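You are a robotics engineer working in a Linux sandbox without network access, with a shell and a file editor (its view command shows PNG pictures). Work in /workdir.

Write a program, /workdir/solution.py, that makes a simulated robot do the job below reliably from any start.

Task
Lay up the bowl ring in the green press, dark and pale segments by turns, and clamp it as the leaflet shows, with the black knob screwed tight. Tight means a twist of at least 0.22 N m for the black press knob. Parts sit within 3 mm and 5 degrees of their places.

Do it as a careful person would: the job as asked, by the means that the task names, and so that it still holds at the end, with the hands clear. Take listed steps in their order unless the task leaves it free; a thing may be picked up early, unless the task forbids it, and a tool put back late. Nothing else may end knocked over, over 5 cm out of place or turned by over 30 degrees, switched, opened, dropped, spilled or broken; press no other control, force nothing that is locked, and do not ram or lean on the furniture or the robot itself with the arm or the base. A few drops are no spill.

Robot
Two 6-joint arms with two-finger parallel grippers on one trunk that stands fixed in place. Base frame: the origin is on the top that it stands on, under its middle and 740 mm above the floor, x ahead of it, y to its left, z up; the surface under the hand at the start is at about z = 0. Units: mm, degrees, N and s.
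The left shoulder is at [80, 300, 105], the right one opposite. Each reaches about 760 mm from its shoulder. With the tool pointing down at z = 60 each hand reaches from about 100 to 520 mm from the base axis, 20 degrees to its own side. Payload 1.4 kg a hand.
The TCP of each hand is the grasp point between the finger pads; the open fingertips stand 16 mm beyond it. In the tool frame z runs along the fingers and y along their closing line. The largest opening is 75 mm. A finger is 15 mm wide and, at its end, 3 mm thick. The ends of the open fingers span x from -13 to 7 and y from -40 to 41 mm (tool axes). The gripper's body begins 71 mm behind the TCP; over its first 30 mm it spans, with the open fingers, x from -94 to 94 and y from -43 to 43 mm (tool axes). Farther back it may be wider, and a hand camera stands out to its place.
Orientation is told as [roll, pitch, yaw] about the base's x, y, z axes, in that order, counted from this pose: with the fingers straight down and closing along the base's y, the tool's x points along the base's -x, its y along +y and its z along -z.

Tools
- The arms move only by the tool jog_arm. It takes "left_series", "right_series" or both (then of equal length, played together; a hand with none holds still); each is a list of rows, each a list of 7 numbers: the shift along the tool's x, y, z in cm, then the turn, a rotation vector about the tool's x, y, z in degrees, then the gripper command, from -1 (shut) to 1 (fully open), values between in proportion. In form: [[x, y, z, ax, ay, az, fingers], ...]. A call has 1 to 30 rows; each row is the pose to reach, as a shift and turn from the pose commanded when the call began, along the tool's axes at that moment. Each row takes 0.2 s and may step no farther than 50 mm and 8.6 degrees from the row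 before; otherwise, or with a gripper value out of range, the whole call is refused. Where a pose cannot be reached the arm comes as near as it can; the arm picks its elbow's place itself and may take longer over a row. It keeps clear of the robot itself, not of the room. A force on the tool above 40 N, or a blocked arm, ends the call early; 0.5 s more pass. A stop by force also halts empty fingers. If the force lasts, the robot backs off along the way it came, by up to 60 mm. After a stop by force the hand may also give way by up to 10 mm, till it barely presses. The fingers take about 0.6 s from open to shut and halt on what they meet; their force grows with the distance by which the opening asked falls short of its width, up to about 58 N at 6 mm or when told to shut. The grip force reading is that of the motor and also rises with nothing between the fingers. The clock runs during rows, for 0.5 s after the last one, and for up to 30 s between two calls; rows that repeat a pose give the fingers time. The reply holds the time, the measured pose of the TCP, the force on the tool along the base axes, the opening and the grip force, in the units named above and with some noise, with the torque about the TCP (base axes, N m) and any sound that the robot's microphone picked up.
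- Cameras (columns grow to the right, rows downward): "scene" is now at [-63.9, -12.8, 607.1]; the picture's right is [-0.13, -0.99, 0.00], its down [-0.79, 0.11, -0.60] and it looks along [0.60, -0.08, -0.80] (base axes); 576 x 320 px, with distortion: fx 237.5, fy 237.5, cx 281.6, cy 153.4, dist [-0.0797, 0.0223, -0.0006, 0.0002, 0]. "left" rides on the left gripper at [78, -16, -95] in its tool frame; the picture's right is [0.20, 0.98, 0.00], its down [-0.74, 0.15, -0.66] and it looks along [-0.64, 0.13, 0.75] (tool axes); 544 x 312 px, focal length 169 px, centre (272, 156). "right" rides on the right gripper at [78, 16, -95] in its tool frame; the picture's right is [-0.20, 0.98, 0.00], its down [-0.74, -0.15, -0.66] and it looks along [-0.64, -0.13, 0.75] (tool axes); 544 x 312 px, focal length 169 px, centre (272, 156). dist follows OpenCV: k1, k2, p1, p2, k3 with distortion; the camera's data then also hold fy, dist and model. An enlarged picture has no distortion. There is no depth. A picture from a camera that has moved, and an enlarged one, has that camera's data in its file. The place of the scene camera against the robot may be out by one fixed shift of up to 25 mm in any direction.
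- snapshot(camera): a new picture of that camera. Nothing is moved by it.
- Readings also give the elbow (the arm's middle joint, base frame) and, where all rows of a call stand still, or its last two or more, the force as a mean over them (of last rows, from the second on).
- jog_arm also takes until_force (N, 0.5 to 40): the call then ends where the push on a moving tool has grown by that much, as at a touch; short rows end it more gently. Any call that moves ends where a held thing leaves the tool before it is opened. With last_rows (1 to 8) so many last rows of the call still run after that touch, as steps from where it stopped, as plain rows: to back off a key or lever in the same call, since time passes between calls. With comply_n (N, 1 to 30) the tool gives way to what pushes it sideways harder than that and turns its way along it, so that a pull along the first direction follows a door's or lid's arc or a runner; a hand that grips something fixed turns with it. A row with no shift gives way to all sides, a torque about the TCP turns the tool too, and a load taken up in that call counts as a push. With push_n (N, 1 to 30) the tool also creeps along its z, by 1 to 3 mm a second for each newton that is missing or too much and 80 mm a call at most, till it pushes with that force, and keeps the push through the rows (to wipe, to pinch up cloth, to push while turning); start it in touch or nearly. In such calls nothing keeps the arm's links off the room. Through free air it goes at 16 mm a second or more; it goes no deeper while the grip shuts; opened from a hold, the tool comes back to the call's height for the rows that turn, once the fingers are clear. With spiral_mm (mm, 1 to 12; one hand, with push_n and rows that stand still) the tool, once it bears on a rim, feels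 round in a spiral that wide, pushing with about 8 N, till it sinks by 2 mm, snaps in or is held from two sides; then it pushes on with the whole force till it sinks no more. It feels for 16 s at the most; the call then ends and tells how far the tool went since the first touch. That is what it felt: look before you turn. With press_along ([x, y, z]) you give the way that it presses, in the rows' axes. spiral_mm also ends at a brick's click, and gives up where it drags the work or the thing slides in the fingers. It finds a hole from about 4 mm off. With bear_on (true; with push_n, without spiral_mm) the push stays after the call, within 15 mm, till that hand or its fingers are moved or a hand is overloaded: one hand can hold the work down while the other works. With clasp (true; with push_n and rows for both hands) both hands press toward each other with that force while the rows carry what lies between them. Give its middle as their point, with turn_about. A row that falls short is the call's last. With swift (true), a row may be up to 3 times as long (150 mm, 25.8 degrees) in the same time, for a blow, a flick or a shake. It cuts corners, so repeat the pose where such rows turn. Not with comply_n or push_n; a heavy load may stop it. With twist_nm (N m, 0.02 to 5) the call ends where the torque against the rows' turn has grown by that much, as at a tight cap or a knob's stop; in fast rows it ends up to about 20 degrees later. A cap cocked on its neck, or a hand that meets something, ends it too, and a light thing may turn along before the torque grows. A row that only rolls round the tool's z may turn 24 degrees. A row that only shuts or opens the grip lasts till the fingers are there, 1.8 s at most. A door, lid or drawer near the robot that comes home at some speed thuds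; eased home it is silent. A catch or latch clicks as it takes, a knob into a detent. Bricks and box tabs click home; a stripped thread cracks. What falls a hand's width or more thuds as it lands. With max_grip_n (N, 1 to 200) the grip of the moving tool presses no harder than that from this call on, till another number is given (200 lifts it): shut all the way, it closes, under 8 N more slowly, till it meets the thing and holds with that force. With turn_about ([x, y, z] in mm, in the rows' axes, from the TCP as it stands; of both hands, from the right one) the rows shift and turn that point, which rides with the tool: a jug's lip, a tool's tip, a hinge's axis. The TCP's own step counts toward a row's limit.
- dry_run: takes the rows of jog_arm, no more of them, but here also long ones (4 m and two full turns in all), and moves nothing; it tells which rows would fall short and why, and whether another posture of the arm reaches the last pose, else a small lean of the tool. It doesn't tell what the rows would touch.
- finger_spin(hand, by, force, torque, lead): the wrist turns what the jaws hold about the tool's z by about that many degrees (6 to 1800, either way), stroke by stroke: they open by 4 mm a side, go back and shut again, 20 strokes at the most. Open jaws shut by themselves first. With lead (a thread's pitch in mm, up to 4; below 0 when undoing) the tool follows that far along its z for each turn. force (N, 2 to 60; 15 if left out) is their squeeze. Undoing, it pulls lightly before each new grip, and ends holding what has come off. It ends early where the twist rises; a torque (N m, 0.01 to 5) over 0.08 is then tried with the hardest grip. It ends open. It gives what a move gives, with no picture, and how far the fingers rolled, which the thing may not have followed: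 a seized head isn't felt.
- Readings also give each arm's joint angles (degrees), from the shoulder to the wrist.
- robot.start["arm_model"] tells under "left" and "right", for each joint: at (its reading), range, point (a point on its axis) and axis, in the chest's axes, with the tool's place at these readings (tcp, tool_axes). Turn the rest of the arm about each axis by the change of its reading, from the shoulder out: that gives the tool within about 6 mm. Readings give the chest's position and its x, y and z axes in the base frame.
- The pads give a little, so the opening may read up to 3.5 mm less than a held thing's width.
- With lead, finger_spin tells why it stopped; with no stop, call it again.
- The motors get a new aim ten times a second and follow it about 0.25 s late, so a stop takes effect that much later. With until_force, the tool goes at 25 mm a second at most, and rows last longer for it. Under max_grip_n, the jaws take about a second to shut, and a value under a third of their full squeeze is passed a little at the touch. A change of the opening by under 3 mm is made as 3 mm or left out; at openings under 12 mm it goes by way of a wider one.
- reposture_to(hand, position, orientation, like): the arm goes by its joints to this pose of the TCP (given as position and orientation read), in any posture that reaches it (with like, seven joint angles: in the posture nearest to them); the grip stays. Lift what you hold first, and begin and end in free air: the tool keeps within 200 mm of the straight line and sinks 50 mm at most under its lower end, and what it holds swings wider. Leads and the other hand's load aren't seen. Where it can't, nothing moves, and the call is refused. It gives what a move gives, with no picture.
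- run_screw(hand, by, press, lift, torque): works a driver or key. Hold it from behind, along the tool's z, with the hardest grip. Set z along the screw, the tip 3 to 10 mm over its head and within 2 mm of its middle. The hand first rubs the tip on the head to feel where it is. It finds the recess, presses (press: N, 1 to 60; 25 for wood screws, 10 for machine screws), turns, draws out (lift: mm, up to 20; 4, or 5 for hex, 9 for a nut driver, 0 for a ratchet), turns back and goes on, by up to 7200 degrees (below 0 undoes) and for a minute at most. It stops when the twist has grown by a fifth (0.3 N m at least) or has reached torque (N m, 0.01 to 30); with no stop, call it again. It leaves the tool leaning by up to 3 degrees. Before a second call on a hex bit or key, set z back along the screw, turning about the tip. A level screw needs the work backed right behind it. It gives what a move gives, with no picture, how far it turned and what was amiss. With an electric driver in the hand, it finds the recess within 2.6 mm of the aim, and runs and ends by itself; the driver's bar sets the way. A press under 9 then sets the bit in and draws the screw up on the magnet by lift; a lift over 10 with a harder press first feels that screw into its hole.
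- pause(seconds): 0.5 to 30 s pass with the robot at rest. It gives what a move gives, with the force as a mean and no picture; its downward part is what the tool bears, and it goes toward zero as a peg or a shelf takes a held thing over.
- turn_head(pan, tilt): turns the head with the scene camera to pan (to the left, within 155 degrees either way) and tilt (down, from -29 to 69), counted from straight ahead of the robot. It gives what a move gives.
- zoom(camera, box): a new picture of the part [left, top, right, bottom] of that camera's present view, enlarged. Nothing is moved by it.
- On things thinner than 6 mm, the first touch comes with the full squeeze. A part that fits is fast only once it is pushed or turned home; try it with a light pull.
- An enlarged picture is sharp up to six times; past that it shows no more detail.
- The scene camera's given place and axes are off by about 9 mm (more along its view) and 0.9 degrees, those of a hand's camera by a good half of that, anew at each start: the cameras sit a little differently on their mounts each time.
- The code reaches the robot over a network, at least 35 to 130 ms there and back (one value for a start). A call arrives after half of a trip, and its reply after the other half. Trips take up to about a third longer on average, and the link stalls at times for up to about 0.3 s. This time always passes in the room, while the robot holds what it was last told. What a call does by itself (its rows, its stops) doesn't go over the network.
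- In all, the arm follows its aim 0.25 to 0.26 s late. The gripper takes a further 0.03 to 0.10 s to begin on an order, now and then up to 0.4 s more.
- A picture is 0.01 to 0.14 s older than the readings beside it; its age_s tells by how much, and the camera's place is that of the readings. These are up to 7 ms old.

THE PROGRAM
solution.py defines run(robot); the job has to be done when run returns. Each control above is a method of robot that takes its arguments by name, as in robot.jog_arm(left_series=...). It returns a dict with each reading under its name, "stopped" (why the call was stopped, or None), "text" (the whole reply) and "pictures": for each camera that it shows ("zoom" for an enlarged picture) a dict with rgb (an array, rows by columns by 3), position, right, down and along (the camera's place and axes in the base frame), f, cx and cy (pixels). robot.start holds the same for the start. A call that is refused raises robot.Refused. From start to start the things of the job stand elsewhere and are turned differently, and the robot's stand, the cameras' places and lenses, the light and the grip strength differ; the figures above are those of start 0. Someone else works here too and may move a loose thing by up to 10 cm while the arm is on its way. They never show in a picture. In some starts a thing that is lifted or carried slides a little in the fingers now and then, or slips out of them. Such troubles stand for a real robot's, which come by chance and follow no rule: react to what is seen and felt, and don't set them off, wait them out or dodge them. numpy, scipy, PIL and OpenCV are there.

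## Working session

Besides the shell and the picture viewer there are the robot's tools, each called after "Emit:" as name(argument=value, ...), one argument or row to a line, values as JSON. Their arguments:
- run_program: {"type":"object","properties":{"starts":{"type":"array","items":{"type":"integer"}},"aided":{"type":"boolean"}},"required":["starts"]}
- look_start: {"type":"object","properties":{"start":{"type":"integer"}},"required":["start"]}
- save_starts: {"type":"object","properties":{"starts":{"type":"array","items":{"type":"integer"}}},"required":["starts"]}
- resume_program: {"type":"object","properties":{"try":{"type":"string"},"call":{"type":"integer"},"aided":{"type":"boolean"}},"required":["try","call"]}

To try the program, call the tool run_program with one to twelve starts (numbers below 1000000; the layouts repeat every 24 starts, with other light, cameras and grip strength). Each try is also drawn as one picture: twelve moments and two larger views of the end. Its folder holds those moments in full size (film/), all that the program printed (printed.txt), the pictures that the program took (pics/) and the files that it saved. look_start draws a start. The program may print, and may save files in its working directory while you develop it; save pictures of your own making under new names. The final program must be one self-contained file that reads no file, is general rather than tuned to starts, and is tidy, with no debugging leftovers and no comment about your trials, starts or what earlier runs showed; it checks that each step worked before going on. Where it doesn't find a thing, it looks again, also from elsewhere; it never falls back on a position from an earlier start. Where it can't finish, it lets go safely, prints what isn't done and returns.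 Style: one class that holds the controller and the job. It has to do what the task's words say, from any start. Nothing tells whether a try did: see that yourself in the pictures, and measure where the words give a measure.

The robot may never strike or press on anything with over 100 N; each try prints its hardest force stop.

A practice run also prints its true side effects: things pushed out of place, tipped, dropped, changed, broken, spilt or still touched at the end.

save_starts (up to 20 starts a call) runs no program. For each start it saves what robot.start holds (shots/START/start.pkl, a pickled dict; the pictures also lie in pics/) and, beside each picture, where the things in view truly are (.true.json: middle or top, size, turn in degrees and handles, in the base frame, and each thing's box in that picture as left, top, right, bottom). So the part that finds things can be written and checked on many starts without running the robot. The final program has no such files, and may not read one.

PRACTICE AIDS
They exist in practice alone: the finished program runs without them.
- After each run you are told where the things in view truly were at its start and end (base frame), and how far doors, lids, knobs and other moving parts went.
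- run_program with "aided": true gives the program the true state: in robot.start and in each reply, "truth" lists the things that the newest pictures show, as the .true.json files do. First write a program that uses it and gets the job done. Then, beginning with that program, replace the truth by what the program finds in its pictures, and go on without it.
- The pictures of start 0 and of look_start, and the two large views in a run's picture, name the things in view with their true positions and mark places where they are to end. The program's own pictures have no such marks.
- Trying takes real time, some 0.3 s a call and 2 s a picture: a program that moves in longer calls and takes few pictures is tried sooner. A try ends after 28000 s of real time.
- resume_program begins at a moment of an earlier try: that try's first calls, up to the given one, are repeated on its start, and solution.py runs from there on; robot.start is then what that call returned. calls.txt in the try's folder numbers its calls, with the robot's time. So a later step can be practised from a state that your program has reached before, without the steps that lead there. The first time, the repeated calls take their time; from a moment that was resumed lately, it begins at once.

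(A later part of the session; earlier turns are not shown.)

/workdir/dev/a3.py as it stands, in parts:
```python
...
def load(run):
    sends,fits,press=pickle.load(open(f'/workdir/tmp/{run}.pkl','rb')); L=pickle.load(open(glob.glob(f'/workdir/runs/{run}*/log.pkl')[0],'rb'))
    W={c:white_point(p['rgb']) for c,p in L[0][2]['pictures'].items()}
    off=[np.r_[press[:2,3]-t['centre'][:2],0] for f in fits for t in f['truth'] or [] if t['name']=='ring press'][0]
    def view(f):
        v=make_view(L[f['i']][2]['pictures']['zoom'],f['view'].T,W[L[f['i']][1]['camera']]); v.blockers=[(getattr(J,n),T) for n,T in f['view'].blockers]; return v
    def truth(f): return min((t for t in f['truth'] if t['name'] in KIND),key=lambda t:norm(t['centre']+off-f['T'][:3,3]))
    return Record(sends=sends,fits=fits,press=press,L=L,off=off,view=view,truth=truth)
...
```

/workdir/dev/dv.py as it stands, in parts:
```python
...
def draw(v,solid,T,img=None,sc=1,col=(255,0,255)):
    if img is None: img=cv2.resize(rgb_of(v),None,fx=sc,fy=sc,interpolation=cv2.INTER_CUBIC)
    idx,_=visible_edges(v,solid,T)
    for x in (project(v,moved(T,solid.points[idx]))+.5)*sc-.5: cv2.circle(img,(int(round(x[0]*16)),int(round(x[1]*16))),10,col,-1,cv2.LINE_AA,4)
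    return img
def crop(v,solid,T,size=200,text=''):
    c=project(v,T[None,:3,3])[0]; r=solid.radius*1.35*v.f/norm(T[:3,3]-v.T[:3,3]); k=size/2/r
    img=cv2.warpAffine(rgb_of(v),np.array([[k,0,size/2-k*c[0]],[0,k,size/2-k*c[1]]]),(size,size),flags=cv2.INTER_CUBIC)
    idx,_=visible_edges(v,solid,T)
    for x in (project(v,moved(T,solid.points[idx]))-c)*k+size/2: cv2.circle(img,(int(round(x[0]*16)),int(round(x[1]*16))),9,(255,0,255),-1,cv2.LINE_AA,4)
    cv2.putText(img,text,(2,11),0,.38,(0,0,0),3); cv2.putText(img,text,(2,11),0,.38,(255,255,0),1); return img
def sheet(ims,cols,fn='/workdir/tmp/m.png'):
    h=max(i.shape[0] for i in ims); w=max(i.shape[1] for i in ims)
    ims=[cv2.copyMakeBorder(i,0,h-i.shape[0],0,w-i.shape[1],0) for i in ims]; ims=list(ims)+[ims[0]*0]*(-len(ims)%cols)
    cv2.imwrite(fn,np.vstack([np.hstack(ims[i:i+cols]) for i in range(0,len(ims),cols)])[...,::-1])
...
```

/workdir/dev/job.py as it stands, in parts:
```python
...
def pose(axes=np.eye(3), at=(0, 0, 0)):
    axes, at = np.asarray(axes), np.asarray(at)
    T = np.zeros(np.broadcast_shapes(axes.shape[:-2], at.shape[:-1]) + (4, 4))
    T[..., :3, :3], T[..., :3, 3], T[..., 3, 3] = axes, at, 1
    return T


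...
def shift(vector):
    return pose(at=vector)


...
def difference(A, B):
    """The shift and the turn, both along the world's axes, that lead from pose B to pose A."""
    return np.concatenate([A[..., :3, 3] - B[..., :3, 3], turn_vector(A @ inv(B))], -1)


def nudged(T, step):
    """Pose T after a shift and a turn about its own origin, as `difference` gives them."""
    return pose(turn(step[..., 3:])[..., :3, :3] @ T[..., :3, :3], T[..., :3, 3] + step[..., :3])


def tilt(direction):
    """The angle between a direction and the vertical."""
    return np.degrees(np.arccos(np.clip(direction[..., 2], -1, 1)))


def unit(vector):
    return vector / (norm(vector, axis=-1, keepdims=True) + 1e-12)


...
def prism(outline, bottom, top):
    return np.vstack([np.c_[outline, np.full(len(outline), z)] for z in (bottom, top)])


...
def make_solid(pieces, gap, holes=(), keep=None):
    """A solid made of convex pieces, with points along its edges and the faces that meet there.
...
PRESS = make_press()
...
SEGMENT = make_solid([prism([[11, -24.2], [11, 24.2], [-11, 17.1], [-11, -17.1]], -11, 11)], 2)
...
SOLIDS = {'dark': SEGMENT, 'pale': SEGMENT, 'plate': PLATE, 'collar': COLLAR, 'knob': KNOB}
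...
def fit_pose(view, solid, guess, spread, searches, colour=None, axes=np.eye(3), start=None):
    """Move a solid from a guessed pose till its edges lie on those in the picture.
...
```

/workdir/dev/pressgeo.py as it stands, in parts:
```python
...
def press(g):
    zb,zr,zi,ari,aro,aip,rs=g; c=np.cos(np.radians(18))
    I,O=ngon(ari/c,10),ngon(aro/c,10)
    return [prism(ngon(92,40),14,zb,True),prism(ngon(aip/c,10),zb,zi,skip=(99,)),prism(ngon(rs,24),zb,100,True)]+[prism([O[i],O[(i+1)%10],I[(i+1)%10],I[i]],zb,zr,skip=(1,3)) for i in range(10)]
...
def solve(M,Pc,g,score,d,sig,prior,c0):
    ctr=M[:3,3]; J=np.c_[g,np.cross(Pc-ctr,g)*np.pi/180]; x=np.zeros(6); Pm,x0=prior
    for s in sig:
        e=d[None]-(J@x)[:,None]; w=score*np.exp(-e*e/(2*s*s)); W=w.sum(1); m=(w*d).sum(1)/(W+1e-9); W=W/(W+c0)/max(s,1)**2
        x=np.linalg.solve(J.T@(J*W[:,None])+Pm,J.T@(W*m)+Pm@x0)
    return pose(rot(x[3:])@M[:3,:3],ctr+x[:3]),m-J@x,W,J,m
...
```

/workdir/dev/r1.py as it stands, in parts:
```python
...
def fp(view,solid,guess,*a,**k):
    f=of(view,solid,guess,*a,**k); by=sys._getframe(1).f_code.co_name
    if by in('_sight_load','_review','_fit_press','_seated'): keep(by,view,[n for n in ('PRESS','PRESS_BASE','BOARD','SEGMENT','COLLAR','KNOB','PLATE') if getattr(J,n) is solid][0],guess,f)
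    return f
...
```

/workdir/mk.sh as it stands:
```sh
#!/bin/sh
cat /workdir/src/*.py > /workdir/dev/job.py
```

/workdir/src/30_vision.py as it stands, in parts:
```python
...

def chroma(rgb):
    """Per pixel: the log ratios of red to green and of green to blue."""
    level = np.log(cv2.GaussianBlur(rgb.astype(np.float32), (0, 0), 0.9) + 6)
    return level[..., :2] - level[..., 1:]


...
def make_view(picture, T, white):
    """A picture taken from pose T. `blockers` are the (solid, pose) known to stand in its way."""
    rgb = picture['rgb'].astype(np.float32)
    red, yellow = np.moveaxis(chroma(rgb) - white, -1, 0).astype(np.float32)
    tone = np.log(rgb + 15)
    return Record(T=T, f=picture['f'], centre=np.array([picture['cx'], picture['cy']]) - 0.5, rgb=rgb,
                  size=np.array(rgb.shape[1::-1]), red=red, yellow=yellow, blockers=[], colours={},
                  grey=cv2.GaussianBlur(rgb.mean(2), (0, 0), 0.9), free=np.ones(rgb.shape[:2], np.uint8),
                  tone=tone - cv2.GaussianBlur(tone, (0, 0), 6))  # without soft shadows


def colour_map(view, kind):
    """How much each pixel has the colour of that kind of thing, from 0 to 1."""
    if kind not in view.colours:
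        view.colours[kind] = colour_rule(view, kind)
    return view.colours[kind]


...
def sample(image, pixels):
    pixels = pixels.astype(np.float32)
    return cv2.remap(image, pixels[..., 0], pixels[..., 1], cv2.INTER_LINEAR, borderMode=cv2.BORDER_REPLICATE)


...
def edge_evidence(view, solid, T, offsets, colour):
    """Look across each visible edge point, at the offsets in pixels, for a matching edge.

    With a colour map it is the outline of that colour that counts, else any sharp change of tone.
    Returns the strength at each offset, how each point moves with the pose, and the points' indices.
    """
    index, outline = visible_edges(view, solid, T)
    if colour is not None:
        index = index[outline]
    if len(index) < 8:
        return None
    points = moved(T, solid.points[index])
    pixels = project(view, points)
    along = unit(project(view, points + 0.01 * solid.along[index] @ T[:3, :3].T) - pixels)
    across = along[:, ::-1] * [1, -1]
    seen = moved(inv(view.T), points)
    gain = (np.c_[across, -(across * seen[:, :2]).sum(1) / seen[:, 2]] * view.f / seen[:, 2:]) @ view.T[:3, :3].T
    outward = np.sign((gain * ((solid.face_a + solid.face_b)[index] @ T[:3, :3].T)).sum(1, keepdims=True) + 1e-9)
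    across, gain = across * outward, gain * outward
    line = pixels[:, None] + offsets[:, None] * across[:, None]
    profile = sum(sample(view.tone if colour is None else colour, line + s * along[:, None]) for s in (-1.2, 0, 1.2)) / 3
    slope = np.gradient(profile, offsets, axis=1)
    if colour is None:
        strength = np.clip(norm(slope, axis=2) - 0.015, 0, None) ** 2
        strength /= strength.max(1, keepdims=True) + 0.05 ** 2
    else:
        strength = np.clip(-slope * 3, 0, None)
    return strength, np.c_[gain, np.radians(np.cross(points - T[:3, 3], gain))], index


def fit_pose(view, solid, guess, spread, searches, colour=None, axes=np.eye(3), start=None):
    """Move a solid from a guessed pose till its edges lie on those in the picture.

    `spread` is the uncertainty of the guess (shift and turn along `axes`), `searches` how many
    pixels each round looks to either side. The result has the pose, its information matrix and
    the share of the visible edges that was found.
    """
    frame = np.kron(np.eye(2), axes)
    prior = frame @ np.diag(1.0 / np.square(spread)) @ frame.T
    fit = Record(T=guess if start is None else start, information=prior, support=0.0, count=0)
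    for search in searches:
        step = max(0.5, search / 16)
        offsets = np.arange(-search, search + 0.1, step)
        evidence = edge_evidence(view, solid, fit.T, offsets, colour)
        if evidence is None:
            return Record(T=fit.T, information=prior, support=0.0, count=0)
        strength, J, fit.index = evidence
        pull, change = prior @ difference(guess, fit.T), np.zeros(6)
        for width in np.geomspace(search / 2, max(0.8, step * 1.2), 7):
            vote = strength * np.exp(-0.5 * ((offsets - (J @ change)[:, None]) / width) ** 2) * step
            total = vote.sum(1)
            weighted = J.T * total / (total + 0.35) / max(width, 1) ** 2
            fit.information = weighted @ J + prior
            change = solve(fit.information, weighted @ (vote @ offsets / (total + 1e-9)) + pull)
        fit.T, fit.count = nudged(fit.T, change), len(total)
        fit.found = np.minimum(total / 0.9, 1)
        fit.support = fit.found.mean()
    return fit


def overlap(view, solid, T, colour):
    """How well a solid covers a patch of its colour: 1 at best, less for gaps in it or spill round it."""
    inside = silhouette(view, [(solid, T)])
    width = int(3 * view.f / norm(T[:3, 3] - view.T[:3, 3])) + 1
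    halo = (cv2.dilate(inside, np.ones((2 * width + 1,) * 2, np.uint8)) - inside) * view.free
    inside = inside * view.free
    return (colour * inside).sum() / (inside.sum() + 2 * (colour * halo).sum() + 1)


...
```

View /workdir/tmp/m.png

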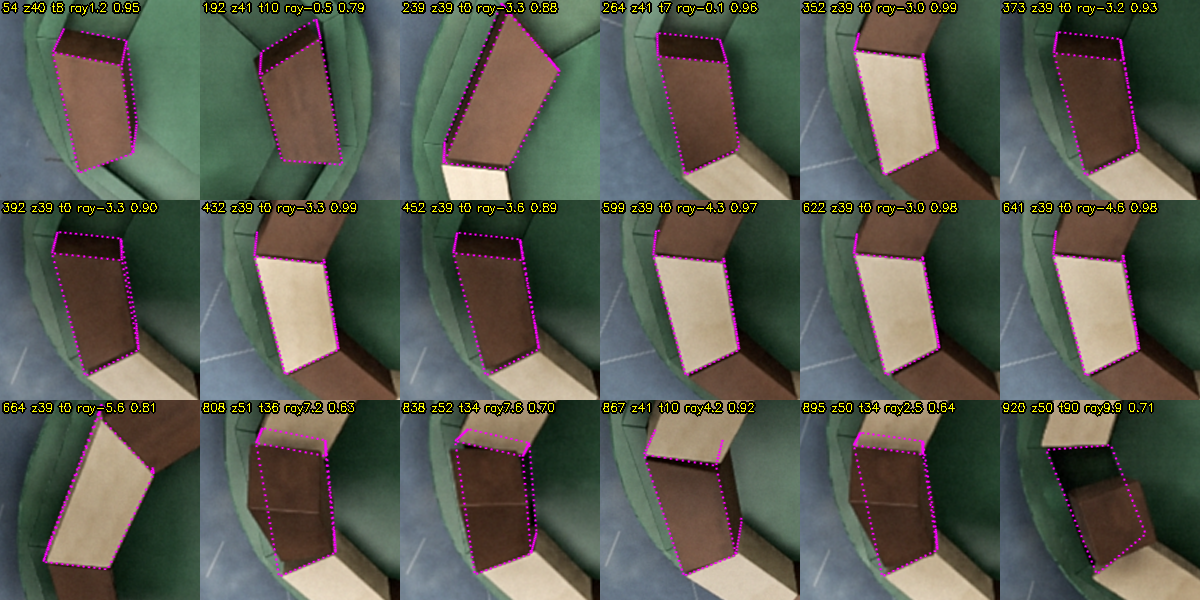

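```bash
cd /workdir/dev && sed -i "s/'_sight_load','_review'/'_sight_load','_confirm','_review'/" r1.py && OMP_NUM_THREADS=1 python r1.py 011_start0 && cat > a4.py <<'E'
from a3 import *
ims=[]
for run in sys.argv[1:]:
    D=load(run); F=D.fits; by={}
    for f in F:
        if f['by']=='_sight_load' and (f['i'] not in by or f['support']>by[f['i']]['support']): by[f['i']]=f
    E=[]
    for i,f in by.items():
        P=[g for g in F if g['i']==i+1 and g.get('solid')=='PRESS']
        if not P: continue
        corr=D.press@inv(P[-1]['T']); T=corr@f['T']; t=D.truth(f); e=T[:3,3]-D.off-t['centre']; ray=unit(f['T'][:3,3]-f['view'].T[:3,3]); h=unit(ray*[1,1,0])
        E.append([i,t['name'][0]=='w',f['support'],P[-1]['support'],e@h,e@np.cross(Z,h),e[2],(np.degrees(np.arctan2(T[1,1],T[0,1]))-t['yaw']+90)%180-90,f['view'].f])
        if f['support']<.85 and len(ims)<8: ims.append(crop(D.view(f),SEGMENT,f['T'],240,f"{i} {f['support']:.2f}"))
        if len(E) in(1,6,10,11) and run.endswith('4'): ims.append(draw(D.view(P[-1]),PRESS,P[-1]['T'])[:, 100:440])
    E=np.array(E); print(run); print(E[:14].round(1)); g=E[:,2]>.8
    for k in(0,1): m=g&(E[:,1]==k); print('dark' if k else 'pale',E[m,4:8].mean(0),E[m,4:8].std(0))
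sheet(ims,4)
E
OMP_NUM_THREADS=1 python a4.py 011_start0 013_start4 013_start12 2>&1 | grep -v Warn
```

```text
end RuntimeError('not yet')
334 118
  for k in(0,1): m=g&(E[:,1]==k); print('dark' if k else 'pale',E[m,4:8].mean(0),E[m,4:8].std(0))
  ret = um.true_divide(
  ret = _var(a, axis=axis, dtype=dtype, out=out, ddof=ddof,
  arrmean = um.true_divide(arrmean, div, out=arrmean,
  ret = um.true_divide(
011_start0
[[ 40.    1.    0.8   0.7   0.    1.3   0.5   1.2 609.4]
 [119.    1.    0.9   0.8   0.5   0.4  -1.2   0.  589.8]
 [143.    1.    0.9   0.8   0.3  -0.   -1.1  -1.  606.6]
 [184.    1.    0.9   0.8   1.6  -0.1  -1.6  -0.5 586.1]
 [238.    1.    0.9   0.8   0.9  -0.3  -1.2  -0.8 593. ]
 [259.    0.    0.9   0.7   0.2   0.1  -1.1  -0.3 599.7]
 [283.    0.    0.9   0.8  -0.3  -0.3  -0.5  -0.4 601.4]
 [311.    0.    0.9   0.7   0.7   0.4  -0.5  -0.3 605.4]
 [338.    0.    0.9   0.8   0.1   0.4  -0.9  -0.3 586.4]
 [359.    0.    0.9   0.8  -0.1   0.2  -0.7  -0.5 593. ]
 [392.    0.    0.9   0.8   1.1   0.1  -0.8  -0.2 589.8]]
pale [ 0.27  0.15 -0.74 -0.35] [0.49 0.22 0.2  0.09]
dark [ 0.81 -0.01 -1.27 -0.56] [0.51 0.25 0.2  0.4 ]
013_start4
[[ 40.    1.    0.9   0.8   1.3  -0.4  -1.   -0.7 634.6]
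 [ 62.    1.    0.9   0.8   1.   -0.6  -1.2  -0.8 634.6]
 [ 84.    1.    0.9   0.8   1.4  -0.4  -1.9  -0.1 634.6]
 [107.    1.    0.9   0.8   0.8  -0.4  -1.3  -0.5 643.5]
 [126.    1.    0.9   0.8   2.2  -0.6  -2.7  -0.7 668. ]
 [177.    1.    0.7   0.8  -0.9   2.1   1.6  -1.4 639. ]
 [204.    1.    0.9   0.8   0.7   0.4  -1.   -0.9 635.8]
 [224.    0.    0.9   0.8   0.5  -0.   -1.6  -0.1 639. ]
 [249.    1.    1.    0.8   1.1  -0.1  -2.6  -0.2 621.7]
 [274.    1.    0.9   0.8   1.   -0.7  -2.1  -0.4 621.7]
 [308.    0.    0.9   0.8   0.8   0.4  -1.6  -0.6 635.8]
 [338.    0.    0.8   0.9   0.8   0.2  -0.   -0.8 613.7]
 [361.    1.    1.    0.8   0.9  -0.4  -1.9  -0.9 626. ]
 [381.    1.    0.9   0.8   1.8  -0.3  -1.2   0.3 620.9]]
pale [ 0.62  0.02 -0.88 -0.3 ] [0.23 0.37 0.55 0.53]
dark [ 1.33 -0.06 -1.62 -0.27] [0.43 0.41 0.56 0.42]
013_start12
[[ 37.    1.    0.9   0.8   2.1  -0.   -1.3   0.2 593. ]
 [ 62.    1.    0.9   0.8   1.8  -0.3  -1.8  -0.1 626. ]
 [ 83.    1.    1.    0.8   1.5  -0.2  -2.1   0.7 620.9]
 [101.    1.    1.    0.8   1.6  -0.4  -2.1   0.3 606.6]]
pale [nan nan nan nan] [nan nan nan nan]
dark [ 1.73 -0.24 -1.83  0.27] [0.23 0.14 0.31 0.27]
```

View /workdir/tmp/m.png

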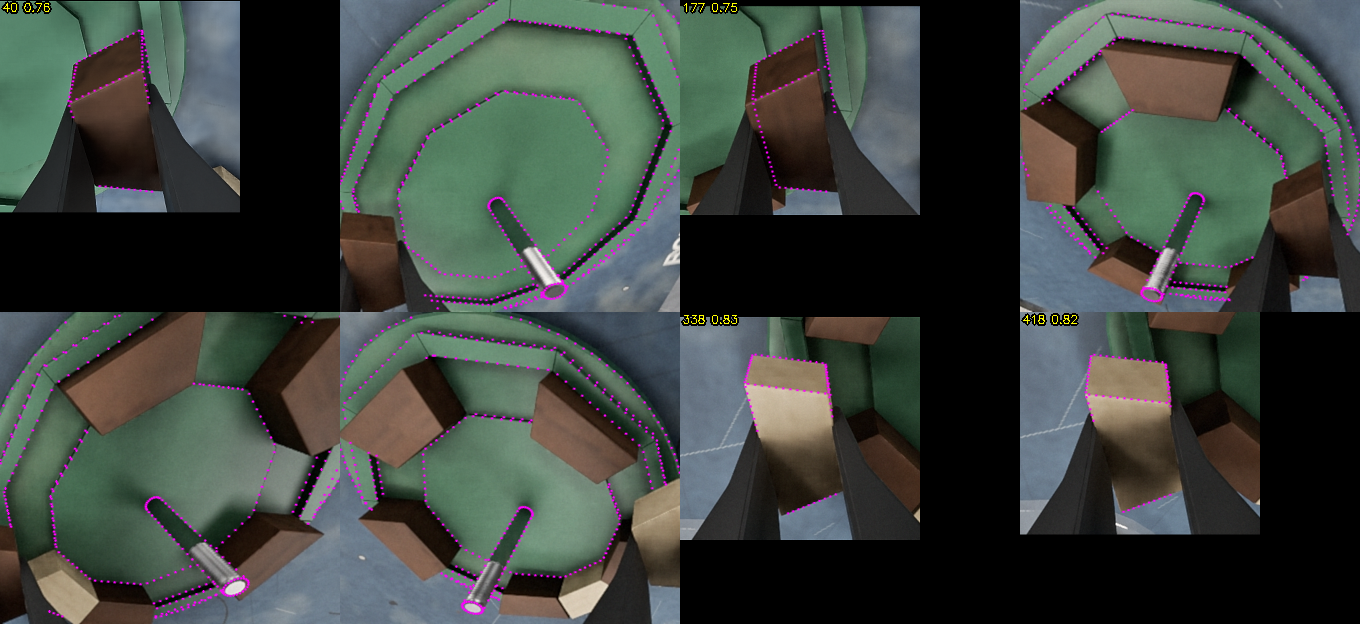

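```bash
cd /workdir/dev && cat > b1.py <<'E'
from a3 import *
import job as J
Ds=[load(r) for r in ('011_start0','013_start4','013_start12')]
cases=[];rev=[]
for D in Ds:
    by={}
    for f in D.fits:
        if f['by']=='_sight_load' and (f['i'] not in by or f['support']>by[f['i']]['support']): by[f['i']]=f
    for i,f in by.items():
        P=[g for g in D.fits if g['i']==i+1 and g.get('solid')=='PRESS']
        if P and f['support']>.8: cases.append((D,f,P[-1]))
    for f in D.fits:
        if f['by'] in('_review','_confirm') and D.truth(f)['tilt']<1 and f['support']>.8: rev.append((D,f,[g for g in D.fits if g['i']==f['i'] and g.get('solid')=='PRESS'][-1]))
def retone(v,g):
    if g is None: return v
    I=((v.rgb+15)/128)**g; v.tone=I/cv2.GaussianBlur(I,(0,0),6)/g; return v
def seg(o,i,w,h,c=0): 
    s=make_solid([prism([[w/2,-o/2],[w/2,o/2],[-w/2,i/2],[-w/2,-i/2]],-h/2,h/2)],2); return s
def test(g,S,label):
    out=[]
    for name,cs in(('hand',cases),('rev',rev)):
        E=[]
        for D,f,p in cs:
            v=retone(D.view(f),g); pv=retone(D.view(p),g)
            P=fit_pose(pv,PRESS,D.press,[4,4,4,1,1,1],[3,2.5,2.5],start=p['T']); corr=D.press@inv(P.T)
            if name=='rev': v.T=corr@pv.T; corr=np.eye(4)
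            r=fit_pose(v,S,f['T'],[5,5,5,6,6,6],[3,2.5,2.5]); T=corr@r.T; t=D.truth(f); e=T[:3,3]-D.off-t['centre']
            if name=='rev': e[2]=T[2,3]-38.7
            ray=unit(f['T'][:3,3]-f['view'].T[:3,3]); h=unit(ray*[1,1,0])
            E.append([t['name'][0]=='w',e@h,e[2],r.support,P.support,min(tilt(T[:3,2]),180-tilt(T[:3,2]))])
        E=np.array(E)
        for k in(1,0): m=E[:,0]==k; out.append(f"{name[0]}{'pd'[k]} {E[m,1].mean():.2f}±{E[m,1].std():.2f} z{E[m,2].mean():.2f}±{E[m,2].std():.2f} s{E[m,3].mean():.2f}"+(f" t{E[m,5].mean():.1f}/{E[m,5].max():.1f}" if name=='rev' else ''))
    print(label,' | '.join(out),f'P{E[:,4].mean():.2f}',flush=True)
if __name__=='__main__':
  for g in (None,1,1.6,2.2): test(g,SEGMENT,g)
E
OMP_NUM_THREADS=1 python b1.py
```

```text
None hd 1.32±0.49 z-1.61±0.53 s0.94 | hp 0.50±0.40 z-0.83±0.48 s0.87 | rd 0.09±0.74 z0.83±1.90 s0.94 t2.1/6.4 | rp -1.58±1.14 z3.37±2.32 s0.96 t2.1/8.0 P0.81
1 hd 1.15±0.45 z-1.29±0.46 s0.94 | hp 0.51±0.39 z-0.75±0.45 s0.88 | rd 0.03±0.91 z1.11±2.08 s0.93 t2.2/6.1 | rp -0.89±0.98 z2.14±2.06 s0.96 t2.0/7.1 P0.80
1.6 hd 1.06±0.42 z-1.12±0.42 s0.94 | hp 0.52±0.39 z-0.71±0.45 s0.89 | rd 0.05±0.84 z1.18±2.09 s0.91 t2.4/6.4 | rp -0.53±0.86 z1.48±1.91 s0.96 t2.0/7.0 P0.79
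2.2 hd 0.97±0.39 z-0.97±0.40 s0.94 | hp 0.53±0.40 z-0.68±0.46 s0.89 | rd 0.05±0.94 z1.22±2.17 s0.89 t2.5/7.5 | rp 0.01±0.75 z0.38±0.99 s0.97 t1.7/3.5 P0.77
```

```bash
cd /workdir/dev && cat > b2.py <<'E'
from b1 import *
rows=[]
for D,f,p in rev:
    v=retone(D.view(f),2.2); pv=retone(D.view(p),2.2)
    P=fit_pose(pv,PRESS,D.press,[4,4,4,1,1,1],[3,2.5,2.5],start=p['T']); v.T=D.press@inv(P.T)@pv.T
    t=D.truth(f); G=shift(np.r_[(t['centre']+D.off)[:2],38.7])@pose(f['guess'][:3,:3])
    r=fit_pose(v,SEGMENT,G,[5,5,5,6,6,6],[3,2.5,2.5]); r0=fit_pose(v,SEGMENT,G,[2,2,.2,.2,.2,3],[3,2.5,2.5])
    rows.append((r.T[2,3]-38.7,tilt(r.T[:3,2]),r.support,r0.support,v,r.T,r0.T,f['i']))
rows.sort(key=lambda r:-abs(r[0])); print(np.array([r[:4] for r in rows]).T.round(2))
sheet([crop(r[4],SEGMENT,T,300,f'{r[7]} z{r[0]:.1f} t{r[1]:.1f}') for r in rows[:8:2] for T in (r[5],r[6])],4)
E
OMP_NUM_THREADS=1 python b2.py
```

```text
[[ 7.31  6.84  5.43  3.2   2.97  2.87  2.83  2.69 -2.67 -2.59  2.36  2.2   1.97  1.94 -1.91  1.79  1.55 -1.49 -1.45 -1.34  1.27  1.26 -1.24 -1.21  1.2   1.12 -1.1  -0.93  0.92  0.91 -0.79 -0.77
  -0.74  0.69  0.63  0.55 -0.52  0.51 -0.43  0.42  0.4   0.39  0.36 -0.31 -0.3  -0.27 -0.22  0.21  0.14 -0.12 -0.1   0.09 -0.08 -0.03 -0.01]
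 [ 1.61  2.6   2.1   1.13  2.38  1.46  1.9   1.43  3.65  1.95  1.06  2.9   6.86  3.18  3.45  3.2   6.61  2.03  1.92  1.63  0.74  3.51  9.2   0.99  0.79  6.43  0.92  0.59  1.16  2.84  0.7   0.3
   0.4   3.2   2.21  2.55  0.46  3.47  1.72  1.4   1.68  0.52  2.79  0.86  1.63  0.62  1.87  1.45  0.46  0.82  0.91  2.26  0.6   0.51  1.57]
 [ 0.97  0.89  0.86  0.92  0.95  0.94  0.93  0.9   0.98  0.98  0.91  0.97  0.78  0.85  0.89  0.91  0.92  0.98  0.98  0.87  0.98  0.92  0.99  0.74  0.95  0.82  0.93  0.86  1.    0.98  0.91  0.9
   0.9   0.99  0.96  0.94  0.98  0.96  0.72  0.96  0.99  0.96  0.96  0.93  0.92  0.98  0.87  0.96  0.85  0.84  0.95  0.97  0.85  0.96  0.91]
 [ 0.79  0.84  0.78  0.84  0.94  0.84  0.83  0.84  0.93  0.97  0.9   0.97  0.78  0.86  0.78  0.8   0.87  0.98  0.91  0.84  0.99  0.82  0.77  0.71  0.94  0.87  0.92  0.86  0.99  1.    0.91  0.89
   0.9   0.99  0.94  0.89  0.98  0.96  0.69  0.95  0.93  0.95  0.89  0.93  0.91  0.96  0.86  0.92  0.84  0.84  0.95  0.97  0.84  0.96  0.9 ]]
```

View /workdir/tmp/m.png

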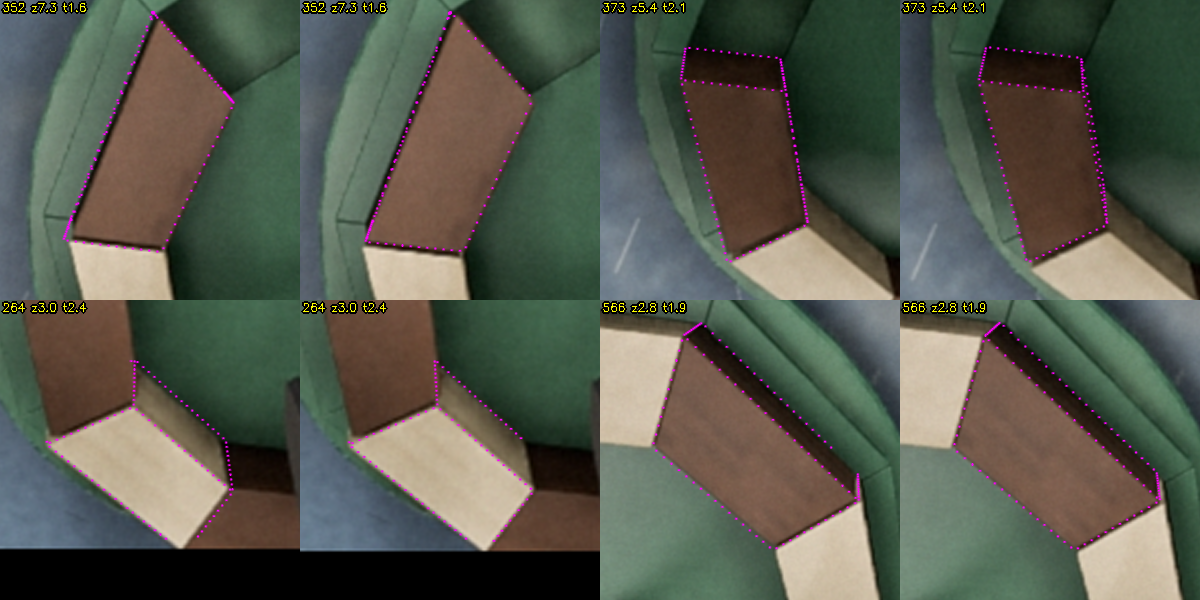

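```bash
cd /workdir && python - <<'E'
p='src/30_vision.py'; s=open(p).read()
s=s.replace("""                  tone=tone - cv2.GaussianBlur(tone, (0, 0), 6))  # without soft shadows
""","""                  light=np.exp(GAMMA * tone), tone=tone - cv2.GaussianBlur(tone, (0, 0), 6))  # without soft shadows
""")
s=s.replace("""def chroma(rgb):""","""GAMMA = 2.2


def chroma(rgb):""")
s=s.replace("""    profile = sum(sample(view.tone if colour is None else colour, line + s * along[:, None]) for s in (-1.2, 0, 1.2)) / 3
    slope = np.gradient(profile, offsets, axis=1)
""","""    image = colour if colour is not None else view.tone if offsets[-1] > 2.9 else view.light
    profile = sum(sample(image, line + s * along[:, None]) for s in (-1.2, 0, 1.2)) / 3
    if image is view.light:  # blur leaves an edge in its place only in linear light
        profile /= GAMMA * profile.mean(1, keepdims=True)
    slope = np.gradient(profile, offsets, axis=1)
""")
s=s.replace("""    Returns the strength at each offset, how each point moves with the pose, and the points' indices.
""","""    Returns the strength at each offset and how each point moves with the pose.
""")
s=s.replace("np.radians(np.cross(points - T[:3, 3], gain))], index","np.radians(np.cross(points - T[:3, 3], gain))]")
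a=s.index("def fit_pose"); b=s.index("def overlap")
s=s[:a]+'''def fit_pose(views, solid, guess, spread, searches, colour=None, axes=np.eye(3), start=None):
    """Move a solid from a guessed pose till its edges lie on those in one picture or several.

    `spread` is the uncertainty of the guess (shift and turn along `axes`), `searches` how many
    pixels each round looks to either side. The result has the pose, its information matrix, the
    count of visible edge points and the share of them that was found.
    """
    frame = np.kron(np.eye(2), axes)
    prior = frame @ np.diag(1.0 / np.square(spread)) @ frame.T
    fit = Record(T=guess if start is None else start, information=prior, support=0.0, count=0)
    for search in searches:
        step = max(0.5, search / 16)
        offsets = np.arange(-search, search + 0.1, step)
        evidence = list(filter(None, (edge_evidence(view, solid, fit.T, offsets, colour) for view in np.atleast_1d(views))))
        if not evidence:
            return Record(T=fit.T, information=prior, support=0.0, count=0)
        strength, J = map(np.vstack, zip(*evidence))
        pull, change = prior @ difference(guess, fit.T), np.zeros(6)
        for width in np.geomspace(search / 2, max(0.8, step * 1.2), 7):
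            vote = strength * np.exp(-0.5 * ((offsets - (J @ change)[:, None]) / width) ** 2) * step
            total = vote.sum(1)
            weighted = J.T * total / (total + 0.35) / max(width, 1) ** 2
            fit.information = weighted @ J + prior
            change = solve(fit.information, weighted @ (vote @ offsets / (total + 1e-9)) + pull)
        fit.T, fit.count, fit.support = nudged(fit.T, change), len(total), np.minimum(total / 0.9, 1).mean()
    return fit


def fit_held(view, kind, tool, held):
    """Fit a part in the fingers. The pads hold it square and centred, but it may have slid or swung between them."""
    solid, guess, axes = SOLIDS[kind], tool @ held, tool[:3, :3]
    mm, spread, fits = view.f / norm(guess[:3, 3] - view.T[:3, 3]), [5, 1.2, 5, 0.8, 10, 0.8], []
    for x, z, pitch in [(0, 0, 0), (5, 0, 0), (-5, 0, 0), (0, 5, 0), (0, -4, 0), (0, 0, 14), (0, 0, -14)]:
        start = nudged(guess, np.r_[axes @ [x, 0, z], pitch * axes[:, 1]])
        if solid is SEGMENT and not x:
            start = fit_pose(view, solid, guess, spread, [6 * mm, 2 * mm], colour_map(view, kind), axes, start).T
        searches = [search * mm for search in ((1, 0.7) if solid is SEGMENT and not x else (4, 2, 0.8))]
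        fits.append(fit_pose(view, solid, guess, spread, searches + [2.5, 2.5], None, axes, start))
        if fits[-1].support > 0.85:
            break
    return max(fits, key=lambda fit: fit.support)


'''+s[b:]
open(p,'w').write(s)
E
./mk.sh; cd dev; cat > b3.py <<'E'
from b1 import *
rng=np.random.default_rng(0)
allc=[]
for D in Ds:
    by={}
    for f in D.fits:
        if f['by']=='_sight_load' and (f['i'] not in by or f['support']>by[f['i']]['support']): by[f['i']]=f
    for i,f in by.items():
        P=[g for g in D.fits if g['i']==i+1 and g.get('solid')=='PRESS']
        if P and i<770: allc.append((D,f,P[-1]))
for dims in [(48.4,34.2,22,22),(48.2,34,21.8,21.8),(48,33.9,21.8,21.8),(48.4,34.2,21.7,21.7),(48,33.8,22,22)]:
    S=seg(*dims); J.SEGMENT=S; J.SOLIDS['dark']=J.SOLIDS['pale']=S; E=[]
    for D,f,p in allc:
        v=D.view(f); pv=D.view(p); t=D.truth(f); kind=KIND[t['name']]
        P=fit_pose(pv,PRESS,D.press,[4,4,4,1,1,1],[3,2.5,2.5],start=p['T']); corr=D.press@inv(P.T)
        tool=v.blockers[0][1]@shift(-10*Y); held=inv(tool)@f['guess']; held[1,3]=0
        held=nudged(held,np.r_[rng.normal()*1.5,0,rng.normal()*1.5,0,rng.normal()*3,0])
        r=J.fit_held(v,kind,tool,held); T=corr@r.T; e=T[:3,3]-D.off-t['centre']; h=unit((T[:3,3]-v.T[:3,3])*[1,1,0])
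        E.append([kind=='dark',e@h,e@np.cross(Z,h),e[2],r.support,Ds.index(D),(inv(tool)@r.T)[1,3]])
    E=np.array(E); print(dims,[f"{'pd'[k]} {E[m,1:5].mean(0)} {E[m,1:4].std(0)}" for k in(1,0) for m in[E[:,0]==k]],abs(E[:,1:4]).max(0),E[:,4].min().round(2),[E[(E[:,5]==d)&(E[:,0]==1)][:,[1,6]].mean(0) for d in range(3)])
E
sed -i 's/^Ds=\[load/Ds=[load/; s/Ds.index(D)/[d is D for d in Ds].index(True)/' b3.py; OMP_NUM_THREADS=1 python b3.py
```

```text
(48.4, 34.2, 22, 22) ['d [ 0.86 -0.   -0.81  0.93] [0.38 0.4  0.41]', 'p [ 0.59  0.07 -0.77  0.91] [0.41 0.35 0.44]'] [1.65 0.82 1.98] 0.83 [array([ 0.79, -0.47]), array([ 0.82, -0.91]), array([ 1.19, -0.82])]
(48.2, 34, 21.8, 21.8) ['d [ 0.26  0.01 -0.01  0.92] [0.37 0.39 0.51]', 'p [ 0.01  0.08 -0.01  0.9 ] [0.42 0.36 0.46]'] [1.13 0.8  1.19] 0.84 [array([ 0.26, -0.38]), array([ 0.2, -0.8]), array([ 0.56, -0.69])]
(48, 33.9, 21.8, 21.8) ['d [0.09 0.   0.2  0.93] [0.34 0.39 0.51]', 'p [-0.14  0.08  0.19  0.91] [0.43 0.37 0.46]'] [1.03 0.8  1.64] 0.82 [array([ 0.1 , -0.37]), array([ 0.04, -0.78]), array([ 0.29, -0.64])]
(48.4, 34.2, 21.7, 21.7) ['d [ 0.31  0.01 -0.05  0.9 ] [0.36 0.38 0.42]', 'p [0.05 0.1  0.   0.85] [0.43 0.36 0.39]'] [1.18 0.74 1.19] 0.8 [array([ 0.25, -0.36]), array([ 0.27, -0.82]), array([ 0.58, -0.69])]
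(48, 33.8, 22, 22) ['d [ 0.45 -0.   -0.29  0.93] [0.37 0.4  0.48]', 'p [ 0.17  0.07 -0.26  0.94] [0.41 0.36 0.46]'] [1.22 0.78 1.49] 0.85 [array([ 0.39, -0.43]), array([ 0.42, -0.84]), array([ 0.71, -0.73])]
```

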